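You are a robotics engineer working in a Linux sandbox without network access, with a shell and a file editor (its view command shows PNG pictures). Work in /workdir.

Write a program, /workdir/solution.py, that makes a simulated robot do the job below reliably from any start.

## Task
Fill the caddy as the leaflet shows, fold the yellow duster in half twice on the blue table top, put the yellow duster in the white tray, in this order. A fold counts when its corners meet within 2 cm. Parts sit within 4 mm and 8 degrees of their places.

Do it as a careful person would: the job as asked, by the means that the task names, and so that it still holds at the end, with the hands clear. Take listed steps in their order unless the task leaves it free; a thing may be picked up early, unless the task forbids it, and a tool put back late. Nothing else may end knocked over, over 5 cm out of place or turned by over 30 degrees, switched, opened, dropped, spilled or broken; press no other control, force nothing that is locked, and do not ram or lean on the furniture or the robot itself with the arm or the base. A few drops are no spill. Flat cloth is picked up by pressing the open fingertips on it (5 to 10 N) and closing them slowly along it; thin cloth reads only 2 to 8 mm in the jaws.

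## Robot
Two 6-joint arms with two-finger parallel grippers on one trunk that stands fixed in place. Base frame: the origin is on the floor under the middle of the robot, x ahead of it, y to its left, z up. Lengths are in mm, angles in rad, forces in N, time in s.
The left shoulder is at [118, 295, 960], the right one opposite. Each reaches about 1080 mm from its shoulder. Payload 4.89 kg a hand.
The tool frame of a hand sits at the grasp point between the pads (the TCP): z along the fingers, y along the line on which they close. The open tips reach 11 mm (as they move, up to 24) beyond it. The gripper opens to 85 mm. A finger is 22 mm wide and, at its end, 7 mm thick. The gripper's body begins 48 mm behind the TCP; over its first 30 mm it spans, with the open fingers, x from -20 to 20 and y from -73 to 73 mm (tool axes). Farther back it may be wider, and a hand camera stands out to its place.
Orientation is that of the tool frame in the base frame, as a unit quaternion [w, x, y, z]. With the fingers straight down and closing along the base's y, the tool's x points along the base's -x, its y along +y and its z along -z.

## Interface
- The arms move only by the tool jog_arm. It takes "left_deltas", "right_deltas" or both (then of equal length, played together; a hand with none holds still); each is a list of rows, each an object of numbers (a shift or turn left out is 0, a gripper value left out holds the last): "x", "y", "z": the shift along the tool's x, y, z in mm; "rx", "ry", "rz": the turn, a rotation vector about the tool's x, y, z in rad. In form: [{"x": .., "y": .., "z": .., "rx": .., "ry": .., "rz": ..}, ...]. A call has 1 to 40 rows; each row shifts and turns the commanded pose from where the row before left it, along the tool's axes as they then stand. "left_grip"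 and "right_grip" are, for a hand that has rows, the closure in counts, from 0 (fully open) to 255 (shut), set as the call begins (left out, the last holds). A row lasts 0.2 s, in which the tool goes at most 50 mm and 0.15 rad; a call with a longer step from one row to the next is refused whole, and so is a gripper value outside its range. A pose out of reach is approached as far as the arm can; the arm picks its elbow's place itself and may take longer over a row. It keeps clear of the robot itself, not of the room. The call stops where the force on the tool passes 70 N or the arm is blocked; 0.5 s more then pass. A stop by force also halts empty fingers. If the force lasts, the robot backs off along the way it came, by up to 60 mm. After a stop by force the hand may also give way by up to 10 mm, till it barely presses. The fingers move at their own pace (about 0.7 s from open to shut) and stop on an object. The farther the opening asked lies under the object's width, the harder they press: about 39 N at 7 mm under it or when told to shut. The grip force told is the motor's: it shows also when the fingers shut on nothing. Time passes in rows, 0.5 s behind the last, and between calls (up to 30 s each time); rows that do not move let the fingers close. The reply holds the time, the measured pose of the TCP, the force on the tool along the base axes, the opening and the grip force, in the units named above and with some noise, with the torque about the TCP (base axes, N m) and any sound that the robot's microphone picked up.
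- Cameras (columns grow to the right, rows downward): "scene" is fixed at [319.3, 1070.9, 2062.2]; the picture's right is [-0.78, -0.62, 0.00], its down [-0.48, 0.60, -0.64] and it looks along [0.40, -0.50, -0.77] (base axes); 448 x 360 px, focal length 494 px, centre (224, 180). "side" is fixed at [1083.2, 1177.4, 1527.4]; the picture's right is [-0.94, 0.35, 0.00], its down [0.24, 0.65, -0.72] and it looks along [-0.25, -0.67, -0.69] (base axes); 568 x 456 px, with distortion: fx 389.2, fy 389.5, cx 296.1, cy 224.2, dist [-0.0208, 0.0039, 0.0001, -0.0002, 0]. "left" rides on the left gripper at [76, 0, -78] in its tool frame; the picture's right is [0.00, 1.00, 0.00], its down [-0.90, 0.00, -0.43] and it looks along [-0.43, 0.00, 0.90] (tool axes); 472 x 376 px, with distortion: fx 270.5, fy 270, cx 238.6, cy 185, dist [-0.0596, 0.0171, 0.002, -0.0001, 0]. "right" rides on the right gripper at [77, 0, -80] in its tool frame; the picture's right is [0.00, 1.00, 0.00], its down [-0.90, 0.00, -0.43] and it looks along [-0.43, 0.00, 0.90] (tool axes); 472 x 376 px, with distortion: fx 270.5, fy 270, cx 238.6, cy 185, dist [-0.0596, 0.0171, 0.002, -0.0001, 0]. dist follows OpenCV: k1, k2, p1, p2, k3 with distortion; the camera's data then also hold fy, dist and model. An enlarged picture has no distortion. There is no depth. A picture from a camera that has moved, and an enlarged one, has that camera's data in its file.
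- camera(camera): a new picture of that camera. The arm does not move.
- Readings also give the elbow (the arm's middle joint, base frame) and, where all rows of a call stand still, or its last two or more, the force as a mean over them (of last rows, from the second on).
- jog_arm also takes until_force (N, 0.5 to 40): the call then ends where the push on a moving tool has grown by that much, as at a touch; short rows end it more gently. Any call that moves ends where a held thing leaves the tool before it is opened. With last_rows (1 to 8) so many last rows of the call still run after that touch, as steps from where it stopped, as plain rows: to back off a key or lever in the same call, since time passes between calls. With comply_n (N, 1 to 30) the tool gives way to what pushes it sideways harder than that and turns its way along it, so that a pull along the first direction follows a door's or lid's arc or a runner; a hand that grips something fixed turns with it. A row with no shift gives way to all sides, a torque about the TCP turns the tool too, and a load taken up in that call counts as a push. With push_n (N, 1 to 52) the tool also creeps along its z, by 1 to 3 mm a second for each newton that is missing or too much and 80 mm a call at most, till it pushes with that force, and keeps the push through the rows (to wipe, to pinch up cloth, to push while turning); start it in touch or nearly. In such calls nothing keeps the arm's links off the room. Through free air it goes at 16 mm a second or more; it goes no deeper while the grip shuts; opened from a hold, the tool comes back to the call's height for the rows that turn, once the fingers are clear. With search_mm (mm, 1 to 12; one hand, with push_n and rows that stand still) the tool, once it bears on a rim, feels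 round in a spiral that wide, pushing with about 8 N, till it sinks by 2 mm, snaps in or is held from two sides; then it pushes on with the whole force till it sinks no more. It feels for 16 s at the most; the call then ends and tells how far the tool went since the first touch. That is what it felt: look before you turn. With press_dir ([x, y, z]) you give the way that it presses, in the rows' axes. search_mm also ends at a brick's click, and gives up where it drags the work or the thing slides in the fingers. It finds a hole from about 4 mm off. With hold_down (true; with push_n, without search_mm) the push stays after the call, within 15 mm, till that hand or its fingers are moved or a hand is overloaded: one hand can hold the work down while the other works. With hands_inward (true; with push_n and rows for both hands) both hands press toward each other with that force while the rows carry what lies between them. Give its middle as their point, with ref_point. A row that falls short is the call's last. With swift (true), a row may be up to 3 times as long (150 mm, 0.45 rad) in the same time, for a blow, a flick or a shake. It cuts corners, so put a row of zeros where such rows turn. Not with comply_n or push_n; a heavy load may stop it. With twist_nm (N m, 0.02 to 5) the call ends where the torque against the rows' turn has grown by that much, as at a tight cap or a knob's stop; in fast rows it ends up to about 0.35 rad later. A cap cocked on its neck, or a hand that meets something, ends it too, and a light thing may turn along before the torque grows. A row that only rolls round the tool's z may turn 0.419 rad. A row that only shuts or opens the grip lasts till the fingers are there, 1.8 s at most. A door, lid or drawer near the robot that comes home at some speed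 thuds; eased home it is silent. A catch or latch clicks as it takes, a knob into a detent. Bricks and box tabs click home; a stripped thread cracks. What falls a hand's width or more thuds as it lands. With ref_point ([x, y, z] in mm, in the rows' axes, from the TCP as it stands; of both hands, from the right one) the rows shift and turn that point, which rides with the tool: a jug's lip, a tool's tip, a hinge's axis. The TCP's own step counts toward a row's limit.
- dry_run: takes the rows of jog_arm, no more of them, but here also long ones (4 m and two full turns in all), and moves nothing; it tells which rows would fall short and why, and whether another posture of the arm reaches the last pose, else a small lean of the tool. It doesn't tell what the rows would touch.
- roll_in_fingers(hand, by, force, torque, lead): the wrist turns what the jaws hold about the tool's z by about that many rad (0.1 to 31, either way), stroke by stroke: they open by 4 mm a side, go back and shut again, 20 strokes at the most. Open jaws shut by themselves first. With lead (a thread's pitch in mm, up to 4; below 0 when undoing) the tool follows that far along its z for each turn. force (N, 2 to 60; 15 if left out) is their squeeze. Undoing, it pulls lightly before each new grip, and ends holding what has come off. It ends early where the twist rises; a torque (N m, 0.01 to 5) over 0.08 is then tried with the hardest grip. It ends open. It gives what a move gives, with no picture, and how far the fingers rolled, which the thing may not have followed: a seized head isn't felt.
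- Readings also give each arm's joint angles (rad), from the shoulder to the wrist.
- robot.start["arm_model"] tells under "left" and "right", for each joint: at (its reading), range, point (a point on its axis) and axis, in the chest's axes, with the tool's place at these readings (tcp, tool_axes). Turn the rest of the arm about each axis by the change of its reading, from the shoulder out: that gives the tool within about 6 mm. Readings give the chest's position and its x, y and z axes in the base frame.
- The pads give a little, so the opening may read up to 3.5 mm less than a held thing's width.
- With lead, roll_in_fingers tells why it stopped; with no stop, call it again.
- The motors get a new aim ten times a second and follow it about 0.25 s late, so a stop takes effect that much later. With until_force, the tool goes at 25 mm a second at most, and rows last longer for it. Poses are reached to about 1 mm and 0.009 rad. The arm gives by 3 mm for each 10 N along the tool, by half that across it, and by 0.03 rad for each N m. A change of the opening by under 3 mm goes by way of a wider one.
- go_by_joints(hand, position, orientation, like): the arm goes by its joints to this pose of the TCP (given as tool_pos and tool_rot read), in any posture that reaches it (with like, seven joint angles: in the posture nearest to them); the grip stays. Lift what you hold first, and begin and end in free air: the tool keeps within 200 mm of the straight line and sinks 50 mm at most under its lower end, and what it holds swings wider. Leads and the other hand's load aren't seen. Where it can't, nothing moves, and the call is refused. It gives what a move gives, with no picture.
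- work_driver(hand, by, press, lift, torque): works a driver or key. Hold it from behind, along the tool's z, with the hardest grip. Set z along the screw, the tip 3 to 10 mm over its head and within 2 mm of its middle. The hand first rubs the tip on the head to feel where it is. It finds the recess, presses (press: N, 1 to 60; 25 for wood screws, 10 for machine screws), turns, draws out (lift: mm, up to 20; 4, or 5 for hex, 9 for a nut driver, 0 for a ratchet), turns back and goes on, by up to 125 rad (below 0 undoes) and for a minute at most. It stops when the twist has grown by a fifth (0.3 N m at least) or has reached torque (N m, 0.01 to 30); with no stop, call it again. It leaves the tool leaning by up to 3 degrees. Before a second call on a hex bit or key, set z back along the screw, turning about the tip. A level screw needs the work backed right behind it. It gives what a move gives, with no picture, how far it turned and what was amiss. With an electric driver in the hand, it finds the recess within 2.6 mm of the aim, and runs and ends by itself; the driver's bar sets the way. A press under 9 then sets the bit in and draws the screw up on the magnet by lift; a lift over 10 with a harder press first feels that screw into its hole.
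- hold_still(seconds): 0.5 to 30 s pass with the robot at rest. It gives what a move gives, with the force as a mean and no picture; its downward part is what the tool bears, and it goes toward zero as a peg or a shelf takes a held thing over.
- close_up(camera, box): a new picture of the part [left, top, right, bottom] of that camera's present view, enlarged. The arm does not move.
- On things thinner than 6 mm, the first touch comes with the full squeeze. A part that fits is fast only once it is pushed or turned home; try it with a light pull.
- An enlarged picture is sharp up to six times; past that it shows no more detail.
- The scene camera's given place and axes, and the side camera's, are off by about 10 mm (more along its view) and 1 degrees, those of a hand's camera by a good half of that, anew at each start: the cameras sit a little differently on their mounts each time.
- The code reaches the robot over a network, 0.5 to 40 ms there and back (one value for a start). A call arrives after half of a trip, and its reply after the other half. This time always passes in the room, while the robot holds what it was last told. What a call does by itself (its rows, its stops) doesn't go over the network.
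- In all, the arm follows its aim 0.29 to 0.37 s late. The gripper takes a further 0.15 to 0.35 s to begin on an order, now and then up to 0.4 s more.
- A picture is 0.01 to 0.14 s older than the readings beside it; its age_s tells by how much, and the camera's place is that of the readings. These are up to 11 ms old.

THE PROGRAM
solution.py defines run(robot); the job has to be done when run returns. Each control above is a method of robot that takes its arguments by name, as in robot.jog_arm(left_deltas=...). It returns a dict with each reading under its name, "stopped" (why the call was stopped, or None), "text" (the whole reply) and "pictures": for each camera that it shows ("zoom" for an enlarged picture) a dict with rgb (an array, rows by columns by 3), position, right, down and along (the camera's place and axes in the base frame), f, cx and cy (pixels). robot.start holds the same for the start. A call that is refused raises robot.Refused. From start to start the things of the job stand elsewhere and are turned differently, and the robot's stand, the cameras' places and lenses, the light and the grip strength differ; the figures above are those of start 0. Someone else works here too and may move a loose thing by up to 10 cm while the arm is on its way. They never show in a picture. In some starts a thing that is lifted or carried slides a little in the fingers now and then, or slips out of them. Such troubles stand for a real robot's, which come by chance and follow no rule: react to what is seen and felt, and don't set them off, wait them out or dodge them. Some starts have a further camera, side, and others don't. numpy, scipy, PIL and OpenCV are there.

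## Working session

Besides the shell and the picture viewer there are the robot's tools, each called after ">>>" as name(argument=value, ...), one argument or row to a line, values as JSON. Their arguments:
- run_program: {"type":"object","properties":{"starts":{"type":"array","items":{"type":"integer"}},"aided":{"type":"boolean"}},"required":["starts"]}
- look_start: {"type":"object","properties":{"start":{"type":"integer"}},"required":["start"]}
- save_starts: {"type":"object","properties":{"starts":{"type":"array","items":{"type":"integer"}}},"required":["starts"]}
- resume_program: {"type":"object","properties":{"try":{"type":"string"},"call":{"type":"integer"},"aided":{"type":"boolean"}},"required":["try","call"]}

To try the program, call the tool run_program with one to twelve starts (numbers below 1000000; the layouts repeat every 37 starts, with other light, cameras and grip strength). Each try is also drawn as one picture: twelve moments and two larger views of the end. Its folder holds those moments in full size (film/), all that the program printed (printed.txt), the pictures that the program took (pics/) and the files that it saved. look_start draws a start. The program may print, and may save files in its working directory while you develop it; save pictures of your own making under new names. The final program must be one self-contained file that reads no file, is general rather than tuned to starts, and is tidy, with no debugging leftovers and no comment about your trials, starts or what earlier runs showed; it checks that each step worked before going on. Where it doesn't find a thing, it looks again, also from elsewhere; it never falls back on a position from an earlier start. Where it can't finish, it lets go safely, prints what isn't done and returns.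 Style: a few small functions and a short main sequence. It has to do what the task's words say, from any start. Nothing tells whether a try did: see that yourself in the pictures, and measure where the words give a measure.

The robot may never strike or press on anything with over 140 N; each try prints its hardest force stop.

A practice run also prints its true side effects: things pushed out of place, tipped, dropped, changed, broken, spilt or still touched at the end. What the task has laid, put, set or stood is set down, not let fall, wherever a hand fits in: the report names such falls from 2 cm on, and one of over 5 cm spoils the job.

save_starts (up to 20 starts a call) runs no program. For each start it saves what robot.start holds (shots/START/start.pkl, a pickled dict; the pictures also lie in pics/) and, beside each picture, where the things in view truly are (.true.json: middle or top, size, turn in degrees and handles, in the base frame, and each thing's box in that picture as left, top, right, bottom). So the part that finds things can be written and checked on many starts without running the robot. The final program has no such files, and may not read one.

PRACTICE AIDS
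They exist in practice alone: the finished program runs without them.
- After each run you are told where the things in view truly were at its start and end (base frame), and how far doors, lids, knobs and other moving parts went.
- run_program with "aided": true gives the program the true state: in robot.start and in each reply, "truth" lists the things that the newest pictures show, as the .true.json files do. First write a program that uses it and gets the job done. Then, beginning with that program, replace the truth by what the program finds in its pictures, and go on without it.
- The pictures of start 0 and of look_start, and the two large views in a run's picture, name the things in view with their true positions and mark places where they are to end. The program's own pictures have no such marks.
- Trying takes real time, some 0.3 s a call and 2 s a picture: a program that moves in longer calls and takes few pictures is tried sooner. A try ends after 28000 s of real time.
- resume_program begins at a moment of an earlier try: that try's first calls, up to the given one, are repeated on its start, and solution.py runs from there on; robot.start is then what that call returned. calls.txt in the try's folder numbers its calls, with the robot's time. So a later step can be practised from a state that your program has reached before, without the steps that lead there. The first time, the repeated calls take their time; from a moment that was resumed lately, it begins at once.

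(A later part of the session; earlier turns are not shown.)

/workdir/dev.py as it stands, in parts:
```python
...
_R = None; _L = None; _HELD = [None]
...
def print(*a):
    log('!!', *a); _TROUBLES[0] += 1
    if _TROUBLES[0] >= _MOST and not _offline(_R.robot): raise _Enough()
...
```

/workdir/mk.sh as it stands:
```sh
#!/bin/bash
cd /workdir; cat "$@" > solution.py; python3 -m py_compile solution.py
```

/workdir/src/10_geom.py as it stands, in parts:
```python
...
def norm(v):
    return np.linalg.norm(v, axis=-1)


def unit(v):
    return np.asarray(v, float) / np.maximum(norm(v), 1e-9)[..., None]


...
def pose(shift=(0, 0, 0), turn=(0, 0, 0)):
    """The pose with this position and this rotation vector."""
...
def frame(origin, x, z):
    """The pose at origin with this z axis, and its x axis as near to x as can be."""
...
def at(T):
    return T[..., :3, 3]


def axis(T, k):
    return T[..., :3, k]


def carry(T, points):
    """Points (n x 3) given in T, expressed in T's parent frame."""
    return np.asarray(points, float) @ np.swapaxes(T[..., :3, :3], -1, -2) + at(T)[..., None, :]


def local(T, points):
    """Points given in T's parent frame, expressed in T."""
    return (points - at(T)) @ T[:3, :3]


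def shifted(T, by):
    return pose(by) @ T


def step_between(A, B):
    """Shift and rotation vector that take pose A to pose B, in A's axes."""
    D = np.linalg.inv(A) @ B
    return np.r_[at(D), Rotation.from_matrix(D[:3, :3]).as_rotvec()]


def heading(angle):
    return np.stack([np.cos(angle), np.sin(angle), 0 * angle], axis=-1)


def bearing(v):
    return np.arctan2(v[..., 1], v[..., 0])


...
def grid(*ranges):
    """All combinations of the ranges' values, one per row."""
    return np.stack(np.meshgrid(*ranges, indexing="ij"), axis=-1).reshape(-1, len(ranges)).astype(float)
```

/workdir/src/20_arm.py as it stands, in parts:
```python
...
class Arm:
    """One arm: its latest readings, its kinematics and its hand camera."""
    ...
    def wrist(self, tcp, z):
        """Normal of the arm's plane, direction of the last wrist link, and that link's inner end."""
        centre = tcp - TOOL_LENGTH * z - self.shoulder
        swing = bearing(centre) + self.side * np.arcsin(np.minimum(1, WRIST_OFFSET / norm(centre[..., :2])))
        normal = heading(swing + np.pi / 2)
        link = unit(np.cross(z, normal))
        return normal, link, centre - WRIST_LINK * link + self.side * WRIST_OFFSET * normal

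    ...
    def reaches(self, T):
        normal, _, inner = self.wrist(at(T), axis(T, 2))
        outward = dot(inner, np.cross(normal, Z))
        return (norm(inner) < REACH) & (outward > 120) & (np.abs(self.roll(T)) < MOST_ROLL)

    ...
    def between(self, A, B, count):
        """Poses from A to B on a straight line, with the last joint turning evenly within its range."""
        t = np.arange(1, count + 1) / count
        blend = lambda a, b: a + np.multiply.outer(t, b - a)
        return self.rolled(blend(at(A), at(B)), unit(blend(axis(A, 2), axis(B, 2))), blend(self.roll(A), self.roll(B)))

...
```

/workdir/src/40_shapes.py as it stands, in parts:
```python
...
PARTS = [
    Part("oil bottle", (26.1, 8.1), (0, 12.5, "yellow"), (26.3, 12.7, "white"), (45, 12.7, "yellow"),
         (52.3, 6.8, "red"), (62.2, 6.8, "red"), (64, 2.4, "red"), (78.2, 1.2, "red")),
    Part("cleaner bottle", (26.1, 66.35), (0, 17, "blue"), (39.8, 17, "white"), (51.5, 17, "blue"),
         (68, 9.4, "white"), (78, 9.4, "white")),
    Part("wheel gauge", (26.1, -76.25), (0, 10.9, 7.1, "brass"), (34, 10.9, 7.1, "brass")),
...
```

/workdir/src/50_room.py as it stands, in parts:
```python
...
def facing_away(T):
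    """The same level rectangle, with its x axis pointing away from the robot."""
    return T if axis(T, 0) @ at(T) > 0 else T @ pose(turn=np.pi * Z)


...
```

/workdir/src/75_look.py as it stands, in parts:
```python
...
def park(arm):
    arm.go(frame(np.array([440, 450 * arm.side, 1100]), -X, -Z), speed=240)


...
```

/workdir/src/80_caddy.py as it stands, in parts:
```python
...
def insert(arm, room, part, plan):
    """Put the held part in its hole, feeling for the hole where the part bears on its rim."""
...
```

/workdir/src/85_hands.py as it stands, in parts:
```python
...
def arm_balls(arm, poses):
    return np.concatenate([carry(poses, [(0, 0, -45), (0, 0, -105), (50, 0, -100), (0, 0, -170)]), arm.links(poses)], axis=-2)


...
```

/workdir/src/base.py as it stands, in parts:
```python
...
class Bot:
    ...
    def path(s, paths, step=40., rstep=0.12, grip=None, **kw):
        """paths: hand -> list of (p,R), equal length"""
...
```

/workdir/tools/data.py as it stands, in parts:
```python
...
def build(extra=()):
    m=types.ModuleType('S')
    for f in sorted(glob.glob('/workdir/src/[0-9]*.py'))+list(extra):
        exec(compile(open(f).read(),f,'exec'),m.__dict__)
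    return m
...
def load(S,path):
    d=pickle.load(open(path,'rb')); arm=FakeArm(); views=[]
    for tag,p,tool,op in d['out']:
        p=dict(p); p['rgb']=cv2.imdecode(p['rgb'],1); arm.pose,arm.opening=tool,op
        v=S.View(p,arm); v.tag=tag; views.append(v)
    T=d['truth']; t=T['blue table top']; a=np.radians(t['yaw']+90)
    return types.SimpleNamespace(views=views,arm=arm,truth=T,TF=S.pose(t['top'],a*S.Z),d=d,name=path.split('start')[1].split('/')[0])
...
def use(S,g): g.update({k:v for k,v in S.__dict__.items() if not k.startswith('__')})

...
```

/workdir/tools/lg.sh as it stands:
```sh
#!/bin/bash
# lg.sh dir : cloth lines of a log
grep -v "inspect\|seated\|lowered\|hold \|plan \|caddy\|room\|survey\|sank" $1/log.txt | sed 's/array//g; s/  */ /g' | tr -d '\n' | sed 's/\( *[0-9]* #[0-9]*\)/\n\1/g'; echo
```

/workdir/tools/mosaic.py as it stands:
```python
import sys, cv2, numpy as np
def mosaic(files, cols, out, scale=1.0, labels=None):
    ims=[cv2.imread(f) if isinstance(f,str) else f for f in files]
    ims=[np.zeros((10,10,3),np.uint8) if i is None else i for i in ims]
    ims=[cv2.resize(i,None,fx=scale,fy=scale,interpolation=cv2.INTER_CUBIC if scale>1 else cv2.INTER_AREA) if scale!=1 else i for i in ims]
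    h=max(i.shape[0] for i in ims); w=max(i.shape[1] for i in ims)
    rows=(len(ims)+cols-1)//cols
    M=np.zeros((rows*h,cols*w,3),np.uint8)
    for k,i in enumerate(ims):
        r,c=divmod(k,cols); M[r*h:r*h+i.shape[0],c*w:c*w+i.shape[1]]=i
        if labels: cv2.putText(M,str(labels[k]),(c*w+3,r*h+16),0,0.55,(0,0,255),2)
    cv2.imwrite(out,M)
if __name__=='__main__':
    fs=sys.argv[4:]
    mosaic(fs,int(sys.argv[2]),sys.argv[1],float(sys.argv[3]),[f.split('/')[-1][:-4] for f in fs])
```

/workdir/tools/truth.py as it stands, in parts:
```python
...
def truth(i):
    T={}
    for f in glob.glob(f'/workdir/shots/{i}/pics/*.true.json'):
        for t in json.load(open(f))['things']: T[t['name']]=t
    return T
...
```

View /workdir/view/a.png

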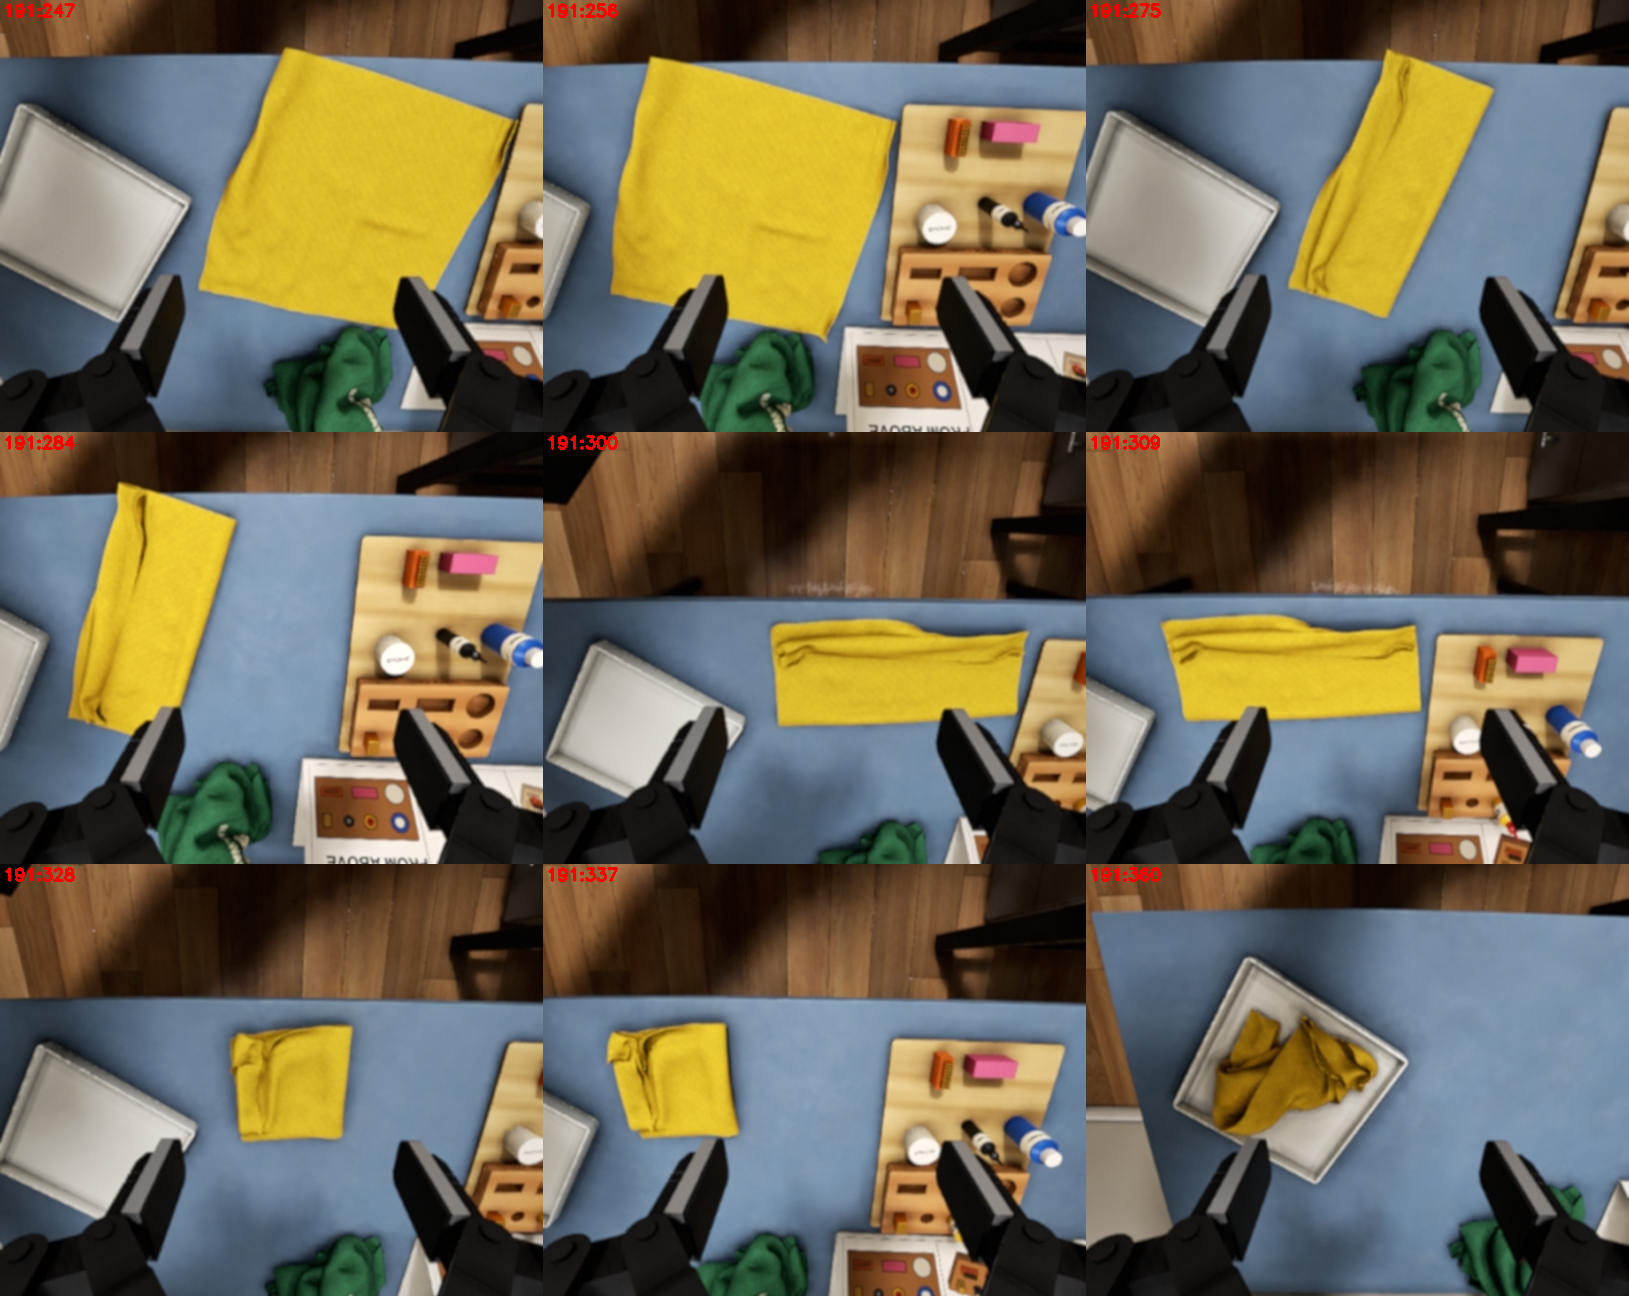

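```bash
cd /workdir
cat tools/truth.py; cat src/60_parts.py | head -40; python3 - <<'EOF'
import sys; sys.path.insert(0,'/workdir/tools')
from data import *
from truth import truth
S=build(); use(S,globals()); np.set_printoptions(suppress=True,precision=0,linewidth=220)
for i in range(37):
    T=truth(i); t=T['blue table top']; F=facing_away(pose(t['top'],np.radians(t['yaw']+90)*Z))
    ys=sorted((local(F,np.array(T[p.name]['centre']))[1],p.name) for p in PARTS if p.name in T)
    tr=T['white tray']; c=local(F,carry(pose(tr['centre'],np.radians(tr['yaw'])*Z),grid([-110,110],[-110,110],[0])))
    print(i,at(F)[:2],round(np.degrees(bearing(axis(F,0)))),'n',len(ys),'miny',round(ys[0][0]),'tray',c[c[:,1].argmax(),:2],'L',local(F,np.array([60,420,0]))[:2],'R',local(F,np.array([60,-420,0]))[:2])
print(T.keys()); print([T[k] for k in T if 'leaf' in k or 'shirt' in k or 'board' in k or 'caddy'==k[-5:]])
EOF
```

```text
import json,glob,numpy as np
def truth(i):
    T={}
    for f in glob.glob(f'/workdir/shots/{i}/pics/*.true.json'):
        for t in json.load(open(f))['things']: T[t['name']]=t
    return T
def tframe(T):
    t=T['blue table top']; a=np.radians(t['yaw']+90)
    R=np.array([[np.cos(a),-np.sin(a),0],[np.sin(a),np.cos(a),0],[0,0,1]]); o=np.array(t['top'])
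    return R,o,t['yaw']+90


# ---------------------------------------------------------------- finding the parts

RESTING = pose(turn=np.pi / 2 * np.array([0 * Z, Y, 2 * X, X]))
ANY_WAY, FLAT = (4, 4, 4, 0.15, 0.15, 0.15), (4, 4, 4, 0, 0, 0.15)
PLAINEST_FIRST = ("blue", "pink", "yellow", "black", "orange", "white", "brass")
DICE = np.random.default_rng(0)


def agreement(shape, poses, views, count=300):
    """For each pose, how much the pictures' colours speak for the shape being there; about 1 at best."""
    points, total = np.float32(carry(poses, shape.skin[:count])), 0
    for view in views:
        sight = np.einsum("nij,ni->nj", poses[:, :3, :3], unit(at(view.camera) - at(poses)))
        facing, pixels = np.maximum(sight @ shape.normals[:count].T, 0), view.project(points)
        for colour in set(shape.colours):
            own = shape.colours[:count] == colour
            total = total + dot(facing[:, own], sample(view.evidence[colour], pixels[:, own]))
    return total * 4 / count / len(views)


def laid_down(room, shape, middles, turns):
    """Poses of the shape with these middles and turns that touch the ground, and how far their low sides gape."""
    poses = pose(middles) @ turns @ pose(-Z * shape.height / 2)
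    points = carry(poses, np.r_[shape.corners[::4 if shape.round else 1], shape.skin[:40]])
    gaps = np.sort(points[..., 2] - room.ground(points), axis=1)
    poses[:, 2, 3] -= gaps[:, 0]
    return poses, gaps[:, 7] - gaps[:, 0]


def likely_poses(room, shape, views, spots):
    """For each way of lying or standing, the pose near one of the spots that the colours speak for most."""
    for rest in RESTING[:3 if shape.round else 4]:
        middles, count = spots[DICE.integers(len(spots), size=1200)], 40
        turns = pose(turn=DICE.uniform(-np.pi, np.pi, (len(middles), 1)) * Z) @ rest
        for spread in (1, 0.7, 0.5, 0.3, 0.15, 0):
            poses, gapes = laid_down(room, shape, middles, turns)
            scores = agreement(shape, poses, views, count) - 0.01 * gapes
            best = np.argsort(-scores)[np.arange(200) % int(4 + 26 * spread)]Traceback (most recent call last):
  File "<stdin>", line 8, in <module>
KeyError: 'white tray'
```

```bash
cd /workdir; python3 - <<'EOF'
import sys; sys.path.insert(0,'/workdir/tools')
from data import *
from truth import truth
S=build(); use(S,globals()); np.set_printoptions(suppress=True,precision=0,linewidth=220)
for i in range(37):
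    T=truth(i); t=T['blue table top']; F=facing_away(pose(t['top'],np.radians(t['yaw']+90)*Z))
    ys=sorted((local(F,np.array(T[p.name]['centre']))[1],p.name) for p in PARTS if p.name in T)
    tr=T.get('white tray'); c=local(F,carry(pose(tr['centre'],np.radians(tr['yaw'])*Z),grid([-110,110],[-110,110],[0]))) if tr else np.zeros((1,3))
    print(i,at(F)[:2],round(np.degrees(bearing(axis(F,0)))),'n',len(ys),'miny',round(ys[0][0]),'tray',c[c[:,1].argmax(),:2],'L',local(F,np.array([60,420,0]))[:2],'R',local(F,np.array([60,-420,0]))[:2])
print(T.keys()); print([T[k] for k in T if 'leaf' in k or 'shirt' in k or 'board' in k or 'caddy'==k[-5:]])
EOF
```

```text
0 [930. 200.] 0 n 7 miny 19 tray [0. 0.] L [-870.  220.] R [-870. -620.]
1 [ 729. -516.] -45 n 7 miny 28 tray [ -48. -285.] L [-1135.   189.] R [-541. -405.]
2 [ 693. -551.] -45 n 7 miny 27 tray [ -32. -292.] L [-1134.   239.] R [-540. -355.]
3 [880. 150.] 0 n 7 miny 99 tray [-116. -187.] L [-820.  270.] R [-820. -570.]
4 [ 693. -551.] -45 n 7 miny 54 tray [-184. -293.] L [-1134.   239.] R [-540. -355.]
5 [ 764. -481.] -45 n 7 miny 38 tray [ -90. -265.] L [-1135.   139.] R [-541. -455.]
6 [ 764. -551.] -45 n 7 miny 95 tray [-141. -232.] L [-1184.   189.] R [-590. -405.]
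7 [880. 150.] 0 n 7 miny 50 tray [-212. -284.] L [-820.  270.] R [-820. -570.]
8 [ 764. -481.] -45 n 7 miny 27 tray [0. 0.] L [-1135.   139.] R [-541. -455.]
9 [ 693. -551.] -45 n 7 miny 50 tray [-171. -263.] L [-1134.   239.] R [-540. -355.]
10 [880. 250.] 0 n 7 miny 61 tray [0. 0.] L [-820.  170.] R [-820. -670.]
11 [ 729. -516.] -45 n 7 miny 11 tray [-156. -219.] L [-1135.   189.] R [-541. -405.]
12 [ 693. -551.] -45 n 7 miny 49 tray [  36. -206.] L [-1134.   239.] R [-540. -355.]
13 [880. 150.] 0 n 7 miny 13 tray [0. 0.] L [-820.  270.] R [-820. -570.]
14 [880. 150.] 0 n 7 miny 59 tray [-245. -288.] L [-820.  270.] R [-820. -570.]
15 [880. 250.] 0 n 7 miny 131 tray [  24. -221.] L [-820.  170.] R [-820. -670.]
16 [ 729. -516.] -45 n 7 miny 13 tray [ -48. -298.] L [-1135.   189.] R [-541. -405.]
17 [ 729. -516.] -45 n 7 miny 93 tray [ -48. -253.] L [-1135.   189.] R [-541. -405.]
18 [ 693. -551.] -45 n 7 miny 65 tray [  -5. -268.] L [-1134.   239.] R [-540. -355.]
19 [880. 150.] 0 n 7 miny 16 tray [-215. -303.] L [-820.  270.] R [-820. -570.]
20 [930. 250.] 0 n 7 miny 100 tray [-119. -181.] L [-870.  170.] R [-870. -670.]
21 [930. 250.] 0 n 7 miny 54 tray [0. 0.] L [-870.  170.] R [-870. -670.]
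22 [980. 200.] 0 n 7 miny 97 tray [0. 0.] L [-920.  220.] R [-920. -620.]
23 [930. 200.] 0 n 7 miny 5 tray [-170. -208.] L [-870.  220.] R [-870. -620.]
24 [930. 200.] 0 n 7 miny 45 tray [-182. -221.] L [-870.  220.] R [-870. -620.]
25 [880. 150.] 0 n 7 miny 65 tray [0. 0.] L [-820.  270.] R [-820. -570.]
26 [930. 200.] 0 n 7 miny 76 tray [ -88. -196.] L [-870.  220.] R [-870. -620.]
27 [ 693. -551.] -45 n 7 miny 21 tray [0. 0.] L [-1134.   239.] R [-540. -355.]
28 [ 764. -481.] -45 n 7 miny 129 tray [-186. -229.] L [-1135.   139.] R [-541. -455.]
29 [880. 150.] 0 n 7 miny 23 tray [ -98. -264.] L [-820.  270.] R [-820. -570.]
30 [ 729. -516.] -45 n 7 miny 11 tray [ -25. -302.] L [-1135.   189.] R [-541. -405.]
31 [880. 150.] 0 n 7 miny 2 tray [-209. -196.] L [-820.  270.] R [-820. -570.]
32 [880. 150.] 0 n 7 miny 4 tray [-155. -195.] L [-820.  270.] R [-820. -570.]
33 [880. 150.] 0 n 7 miny 7 tray [-126. -269.] L [-820.  270.] R [-820. -570.]
34 [880. 150.] 0 n 7 miny 43 tray [0. 0.] L [-820.  270.] R [-820. -570.]
35 [930. 200.] 0 n 7 miny 26 tray [0. 0.] L [-870.  220.] R [-870. -620.]
36 [880. 150.] 0 n 7 miny 29 tray [-192. -277.] L [-820.  270.] R [-820. -570.]
dict_keys(['cleaner bottle', 'oil bottle', 'graphite tube', 'wheel gauge', 'grease pot', 'abrasive block', 'wheel brush', 'yellow duster', 'blue table top', 'white tray inside', 'white tray', 'small parts board'])
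[{'name': 'small parts board', 'centre': [765.0, 420.0, 744.0], 'size': [220.0, 300.0, 9.0], 'yaw': -90.0, 'tilt': 0, 'foot_top_z': [740.0, 749.0], 'box': [211, 195, 340, 318]}]
```

```bash
cd /workdir; cat > /tmp/probe.py <<'EOF'

def _run(robot):
    readings = dict(robot.start)
    arms = [Arm(robot, name, readings) for name in ("left", "right")]
    for a in arms: park(a)
    t = _R.truth['blue table top']; T = facing_away(pose(t['top'], np.radians(t['yaw'] + 90) * Z))
    rng = np.random.default_rng(int(t['top'][0])); out = []
    while len(out) < 260:
        mid = np.array([rng.uniform(-260, 0), rng.uniform(-150, 100), rng.choice([10, 10, 120, 220, 340])]); span = rng.uniform(110, 330)
        a = rng.uniform(-1.3, 1.3) + bearing(local(T, arms[0].shoulder) - local(T, arms[1].shoulder)); P = []
        for arm, s in zip(arms, (1, -1)):
            r = heading(np.float64(a + (s < 0) * np.pi + rng.choice([0, 0, np.pi]) + rng.normal(0, 0.3)))
            f = -Z + rng.uniform(-0.6, 0.3) * s * heading(np.float64(a)) + rng.uniform(-0.9, 0.9) * rng.integers(2) * np.cross(Z, r)
            P.append(T @ frame(mid + s * span / 2 * heading(np.float64(a)), r, f) @ pose(-24 * Z))
        if not all(arm.reaches(p) for arm, p in zip(arms, P)): continue
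        far = [shifted(p, s * 170 * unit(at(P[0]) - at(P[1]))) for p, s in zip(P, (0.3, -0.3))]
        call = {}
        for arm, p in zip(arms, P):
            low = shifted(arm.pose, (at(p) - at(arm.pose))[2] * Z)
            path = [arm.pose, low, *arm.between(low, p, 6)]
            call[arm.name + '_deltas'] = [dict(zip(("x", "y", "z", "rx", "ry", "rz"), map(float, step_between(A, B)))) for A, B in zip(path, path[1:])]
        try: r = robot.robot.dry_run(**call)
        except robot.Refused as e: r = {'text': 'refused ' + str(e)}
        out.append((P, {k: v for k, v in r.items() if k not in ('truth', 'pictures')}))
    pickle.dump((T, out), open('probe.pkl', 'wb'))
EOF
./mk.sh src/[0-9]*.py dev.py /tmp/probe.py
```

```text
(no output)
```

>>> run_program(
  starts=[15,28],
  aided=true,
)

```text
start 15: the program ran to its end; ended at 7 s after 262 calls; force stops 0; side effects: none; picture: runs/020_start15/film.png
truly, at the start (base frame, mm): cleaner bottle middle [593.0, 442.0, 779.0], turned -50.0 degrees; oil bottle middle [611.0, 381.0, 779.0], turned -110.0 degrees; graphite tube middle [730.0, 525.0, 794.0], turned -90.0 degrees; wheel gauge middle [678.0, 523.0, 766.0], turned 179.0 degrees; grease pot middle [706.0, 424.0, 766.0], turned 86.0 degrees; abrasive block middle [617.0, 504.0, 765.0], turned -155.0 degrees; wheel brush middle [604.0, 748.0, 758.0], turned -70.0 degrees; yellow duster middle [723.0, 195.0, 758.0], its own corners [[765.0, 220.0, 741.0], [810.0, 153.0, 763.0], [641.0, 191.0, 741.0], [654.0, 284.0, 741.0]], 23% lying open; blue table top top [880.0, 250.0, 740.0], turned -90.0 degrees; white tray inside top [815.0, -98.0, 744.0], turned -80.0 degrees; white tray middle [815.0, -98.0, 751.0], turned -80.0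 degrees; small parts board middle [765.0, 520.0, 744.0], turned -90.0 degrees
truly, at the end (base frame, mm): cleaner bottle middle [593.0, 442.0, 779.0], turned -50.0 degrees; oil bottle middle [611.0, 381.0, 779.0], turned -110.0 degrees; graphite tube middle [730.0, 525.0, 794.0], turned -90.0 degrees; wheel gauge middle [678.0, 523.0, 766.0], turned 179.0 degrees; grease pot middle [706.0, 424.0, 766.0], turned 86.0 degrees; abrasive block middle [617.0, 504.0, 765.0], turned -155.0 degrees; wheel brush middle [604.0, 748.0, 758.0], turned -70.0 degrees; yellow duster middle [723.0, 195.0, 758.0], its own corners [[765.0, 220.0, 741.0], [810.0, 153.0, 763.0], [641.0, 191.0, 741.0], [654.0, 284.0, 741.0]], 23% lying open; blue table top top [880.0, 250.0, 740.0], turned -90.0 degrees; white tray inside top [815.0, -98.0, 744.0], turned -80.0 degrees

start 28: the program ran to its end; ended at 7 s after 262 calls; force stops 0; side effects: none; picture: runs/020_start28/film.png
truly, at the start (base frame, mm): cleaner bottle middle [899.0, -133.0, 788.0], turned -135.0 degrees; oil bottle middle [721.0, -155.0, 788.0], turned -78.0 degrees; graphite tube middle [852.0, -180.0, 794.0], turned -135.0 degrees; wheel gauge middle [659.0, -189.0, 757.0], turned 5.0 degrees; grease pot middle [822.0, -239.0, 766.0], turned 89.0 degrees; abrasive block middle [791.0, -114.0, 765.0], turned -135.0 degrees; wheel brush middle [763.0, -298.0, 748.0], turned 154.0 degrees; yellow duster middle [614.0, -409.0, 758.0], its own corners [[661.0, -421.0, 741.0], [646.0, -499.0, 763.0], [553.0, -353.0, 741.0], [628.0, -297.0, 741.0]], 23% lying open; blue table top top [764.0, -481.0, 740.0], turned -135.0 degrees; white tray inside top [435.0, -663.0, 744.0], turned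 -148.0 degrees; white tray middle [435.0, -663.0, 751.0], turned -148.0 degrees
truly, at the end (base frame, mm): cleaner bottle middle [899.0, -133.0, 788.0], turned -135.0 degrees; oil bottle middle [721.0, -155.0, 788.0], turned -78.0 degrees; graphite tube middle [852.0, -180.0, 794.0], turned -135.0 degrees; wheel gauge middle [659.0, -189.0, 757.0], turned 5.0 degrees; grease pot middle [822.0, -239.0, 766.0], turned 89.0 degrees; abrasive block middle [791.0, -114.0, 765.0], turned -135.0 degrees; wheel brush middle [763.0, -298.0, 748.0], turned 154.0 degrees; yellow duster middle [614.0, -409.0, 758.0], its own corners [[661.0, -421.0, 741.0], [646.0, -499.0, 763.0], [553.0, -353.0, 741.0], [628.0, -297.0, 741.0]], 23% lying open; blue table top top [764.0, -481.0, 740.0], turned -135.0 degrees; white tray inside top [435.0, -663.0, 744.0], turned -148.0 degrees; white tray middle [435.0, -663.0, 751.0], turned -148.0 degrees
```

```bash
cd /workdir; python3 - <<'EOF'
import pickle,glob,collections,re
for f in glob.glob('runs/020*/probe.pkl'):
    T,out=pickle.load(open(f,'rb')); print(f,out[0][1].keys())
    c=collections.Counter(re.sub(r'[-\d.]+','#',o['text'])[:420] for _,o in out)
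    for t,n in c.most_common(7): print(n,t.replace('\n',' | '))
EOF
```

```text
runs/020_start15/probe.pkl dict_keys(['stopped', 'text', 'every row is in reach'])
253 every row is in reach
5 left hand would fall short: row # (row #: the arm would meet the other arm; short by # mm and # rad; another posture of the arm reaches the last pose) | right hand would fall short: row # (row #: the arm would meet the other arm; short by # mm and # rad; another posture of the arm reaches the last pose)
2 right hand would fall short: row # (row #: the arm would meet the other arm; short by # mm and # rad; another posture of the arm reaches the last pose)
runs/020_start28/probe.pkl dict_keys(['stopped', 'text', 'every row is in reach'])
246 every row is in reach
7 left hand would fall short: row # (row #: the arm would meet the other arm; short by # mm and # rad; another posture of the arm reaches the last pose)
3 left hand would fall short: row # (row #: the arm would meet the other arm; short by # mm and # rad; another posture of the arm reaches the last pose) | right hand would fall short: row # (row #: the arm would meet the other arm; short by # mm and # rad; another posture of the arm reaches the last pose)
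2 right hand would fall short: row # (row #: the arm would meet the robot's body; short by # mm and # rad; no clear posture reaches the last pose from here; it does with the tool turned by [#, #, #] rad about the base axes)
2 left hand would fall short: row # (row #: the arm would meet the other arm; short by # mm and # rad; no clear posture reaches the last pose from here; it does with the tool turned by [#, #, #] rad about the base axes) | right hand would fall short: row # (row #: the arm would meet the other arm; short by # mm and # rad; another posture of the arm reaches the last pose)
```

```bash
cd /workdir; cat > /tmp/an.py <<'EOF'
import sys,re; sys.path.insert(0,'/workdir/tools')
from data import *
S=build(); use(S,globals()); np.set_printoptions(suppress=True,precision=0,linewidth=220)
st=pickle.load(open('shots/15/start.pkl','rb')); rb=types.SimpleNamespace(start=st); arms=[Arm(rb,n,dict(st)) for n in('left','right')]
rows=[]
for f in glob.glob('runs/020*/probe.pkl'):
    T,out=pickle.load(open(f,'rb'))
    for P,o in out:
        B=[]
        for a,p in zip(arms,P):
            b=arm_balls(a,p); n,_,_=a.wrist(at(p),axis(p,2)); e=b[-1]
            B.append(np.r_[b,[e-a.side*135*n,(e+a.shoulder)/2-a.side*135*n]])
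        D=norm(B[0][:,None]-B[1]); i=np.unravel_index(D.argmin(),D.shape)
        m=re.findall(r'row (\d+): the arm would meet the (\w+).*?short by ([\d.]+) mm',o['text'])
        rows.append((D.min(),i,round(D[:-2,:-2].min()),round(norm(at(P[0])-at(P[1]))),m))
rows.sort(key=lambda r:r[0])
for k,r in enumerate(rows):
    if k<40 or r[4]: print(k,round(r[0]),tuple(map(int,r[1])),*r[2:])
EOF
python3 /tmp/an.py
```

```text
0 31 (5, 18) 95 303 [('7', 'other', '121.0'), ('7', 'other', '48.0')]
1 32 (2, 2) 32 131 []
2 54 (6, 4) 54 126 [('7', 'other', '67.0'), ('7', 'other', '23.0')]
3 58 (2, 2) 58 120 []
4 61 (2, 2) 61 150 []
5 63 (4, 6) 63 114 [('7', 'other', '7.0'), ('7', 'other', '21.0')]
6 68 (2, 2) 68 160 []
7 68 (4, 6) 68 133 [('7', 'other', '36.0'), ('7', 'other', '45.0')]
8 70 (4, 6) 70 117 [('7', 'other', '11.0'), ('7', 'other', '27.0')]
9 71 (4, 6) 71 116 [('7', 'other', '9.0'), ('7', 'other', '12.0')]
10 73 (3, 4) 73 166 [('7', 'other', '20.0')]
11 74 (6, 18) 174 247 [('7', 'other', '93.0'), ('7', 'other', '30.0')]
12 75 (2, 2) 75 155 []
13 81 (4, 6) 81 145 []
14 82 (4, 6) 82 159 [('7', 'other', '72.0')]
15 83 (1, 2) 83 140 []
16 85 (18, 6) 177 307 [('7', 'other', '14.0'), ('7', 'other', '29.0')]
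17 86 (2, 0) 86 116 []
18 89 (4, 6) 89 169 []
19 90 (2, 2) 90 169 []
20 90 (2, 2) 90 188 []
21 92 (2, 1) 92 126 []
22 92 (4, 6) 92 124 []
23 95 (1, 2) 95 174 []
24 95 (2, 1) 95 120 []
25 96 (2, 0) 96 128 []
26 97 (2, 1) 97 134 []
27 100 (6, 4) 100 238 [('7', 'other', '10.0')]
28 100 (2, 3) 100 128 []
29 102 (3, 4) 102 188 [('7', 'other', '6.0')]
30 104 (6, 4) 104 171 []
31 108 (6, 4) 108 164 []
32 110 (0, 2) 110 183 []
33 111 (4, 6) 111 288 []
34 111 (6, 5) 111 129 []
35 112 (6, 4) 112 220 []
36 112 (0, 2) 112 137 []
37 113 (3, 2) 113 162 []
38 113 (2, 2) 113 163 []
39 114 (2, 1) 114 129 []
49 120 (7, 6) 120 180 [('7', 'other', '104.0')]
55 122 (5, 18) 189 242 [('7', 'other', '24.0'), ('7', 'other', '5.0')]
62 126 (6, 18) 236 281 [('7', 'other', '62.0')]
65 127 (6, 18) 253 222 [('7', 'other', '16.0')]
81 140 (6, 18) 272 331 [('7', 'other', '32.0')]
108 155 (5, 19) 263 237 [('7', 'other', '27.0'), ('7', 'other', '5.0')]
158 178 (6, 18) 295 329 [('7', 'other', '7.0')]
180 185 (1, 2) 185 184 [('7', 'robot', '5.0')]
319 235 (0, 0) 235 217 [('7', 'robot', '1.0')]
```

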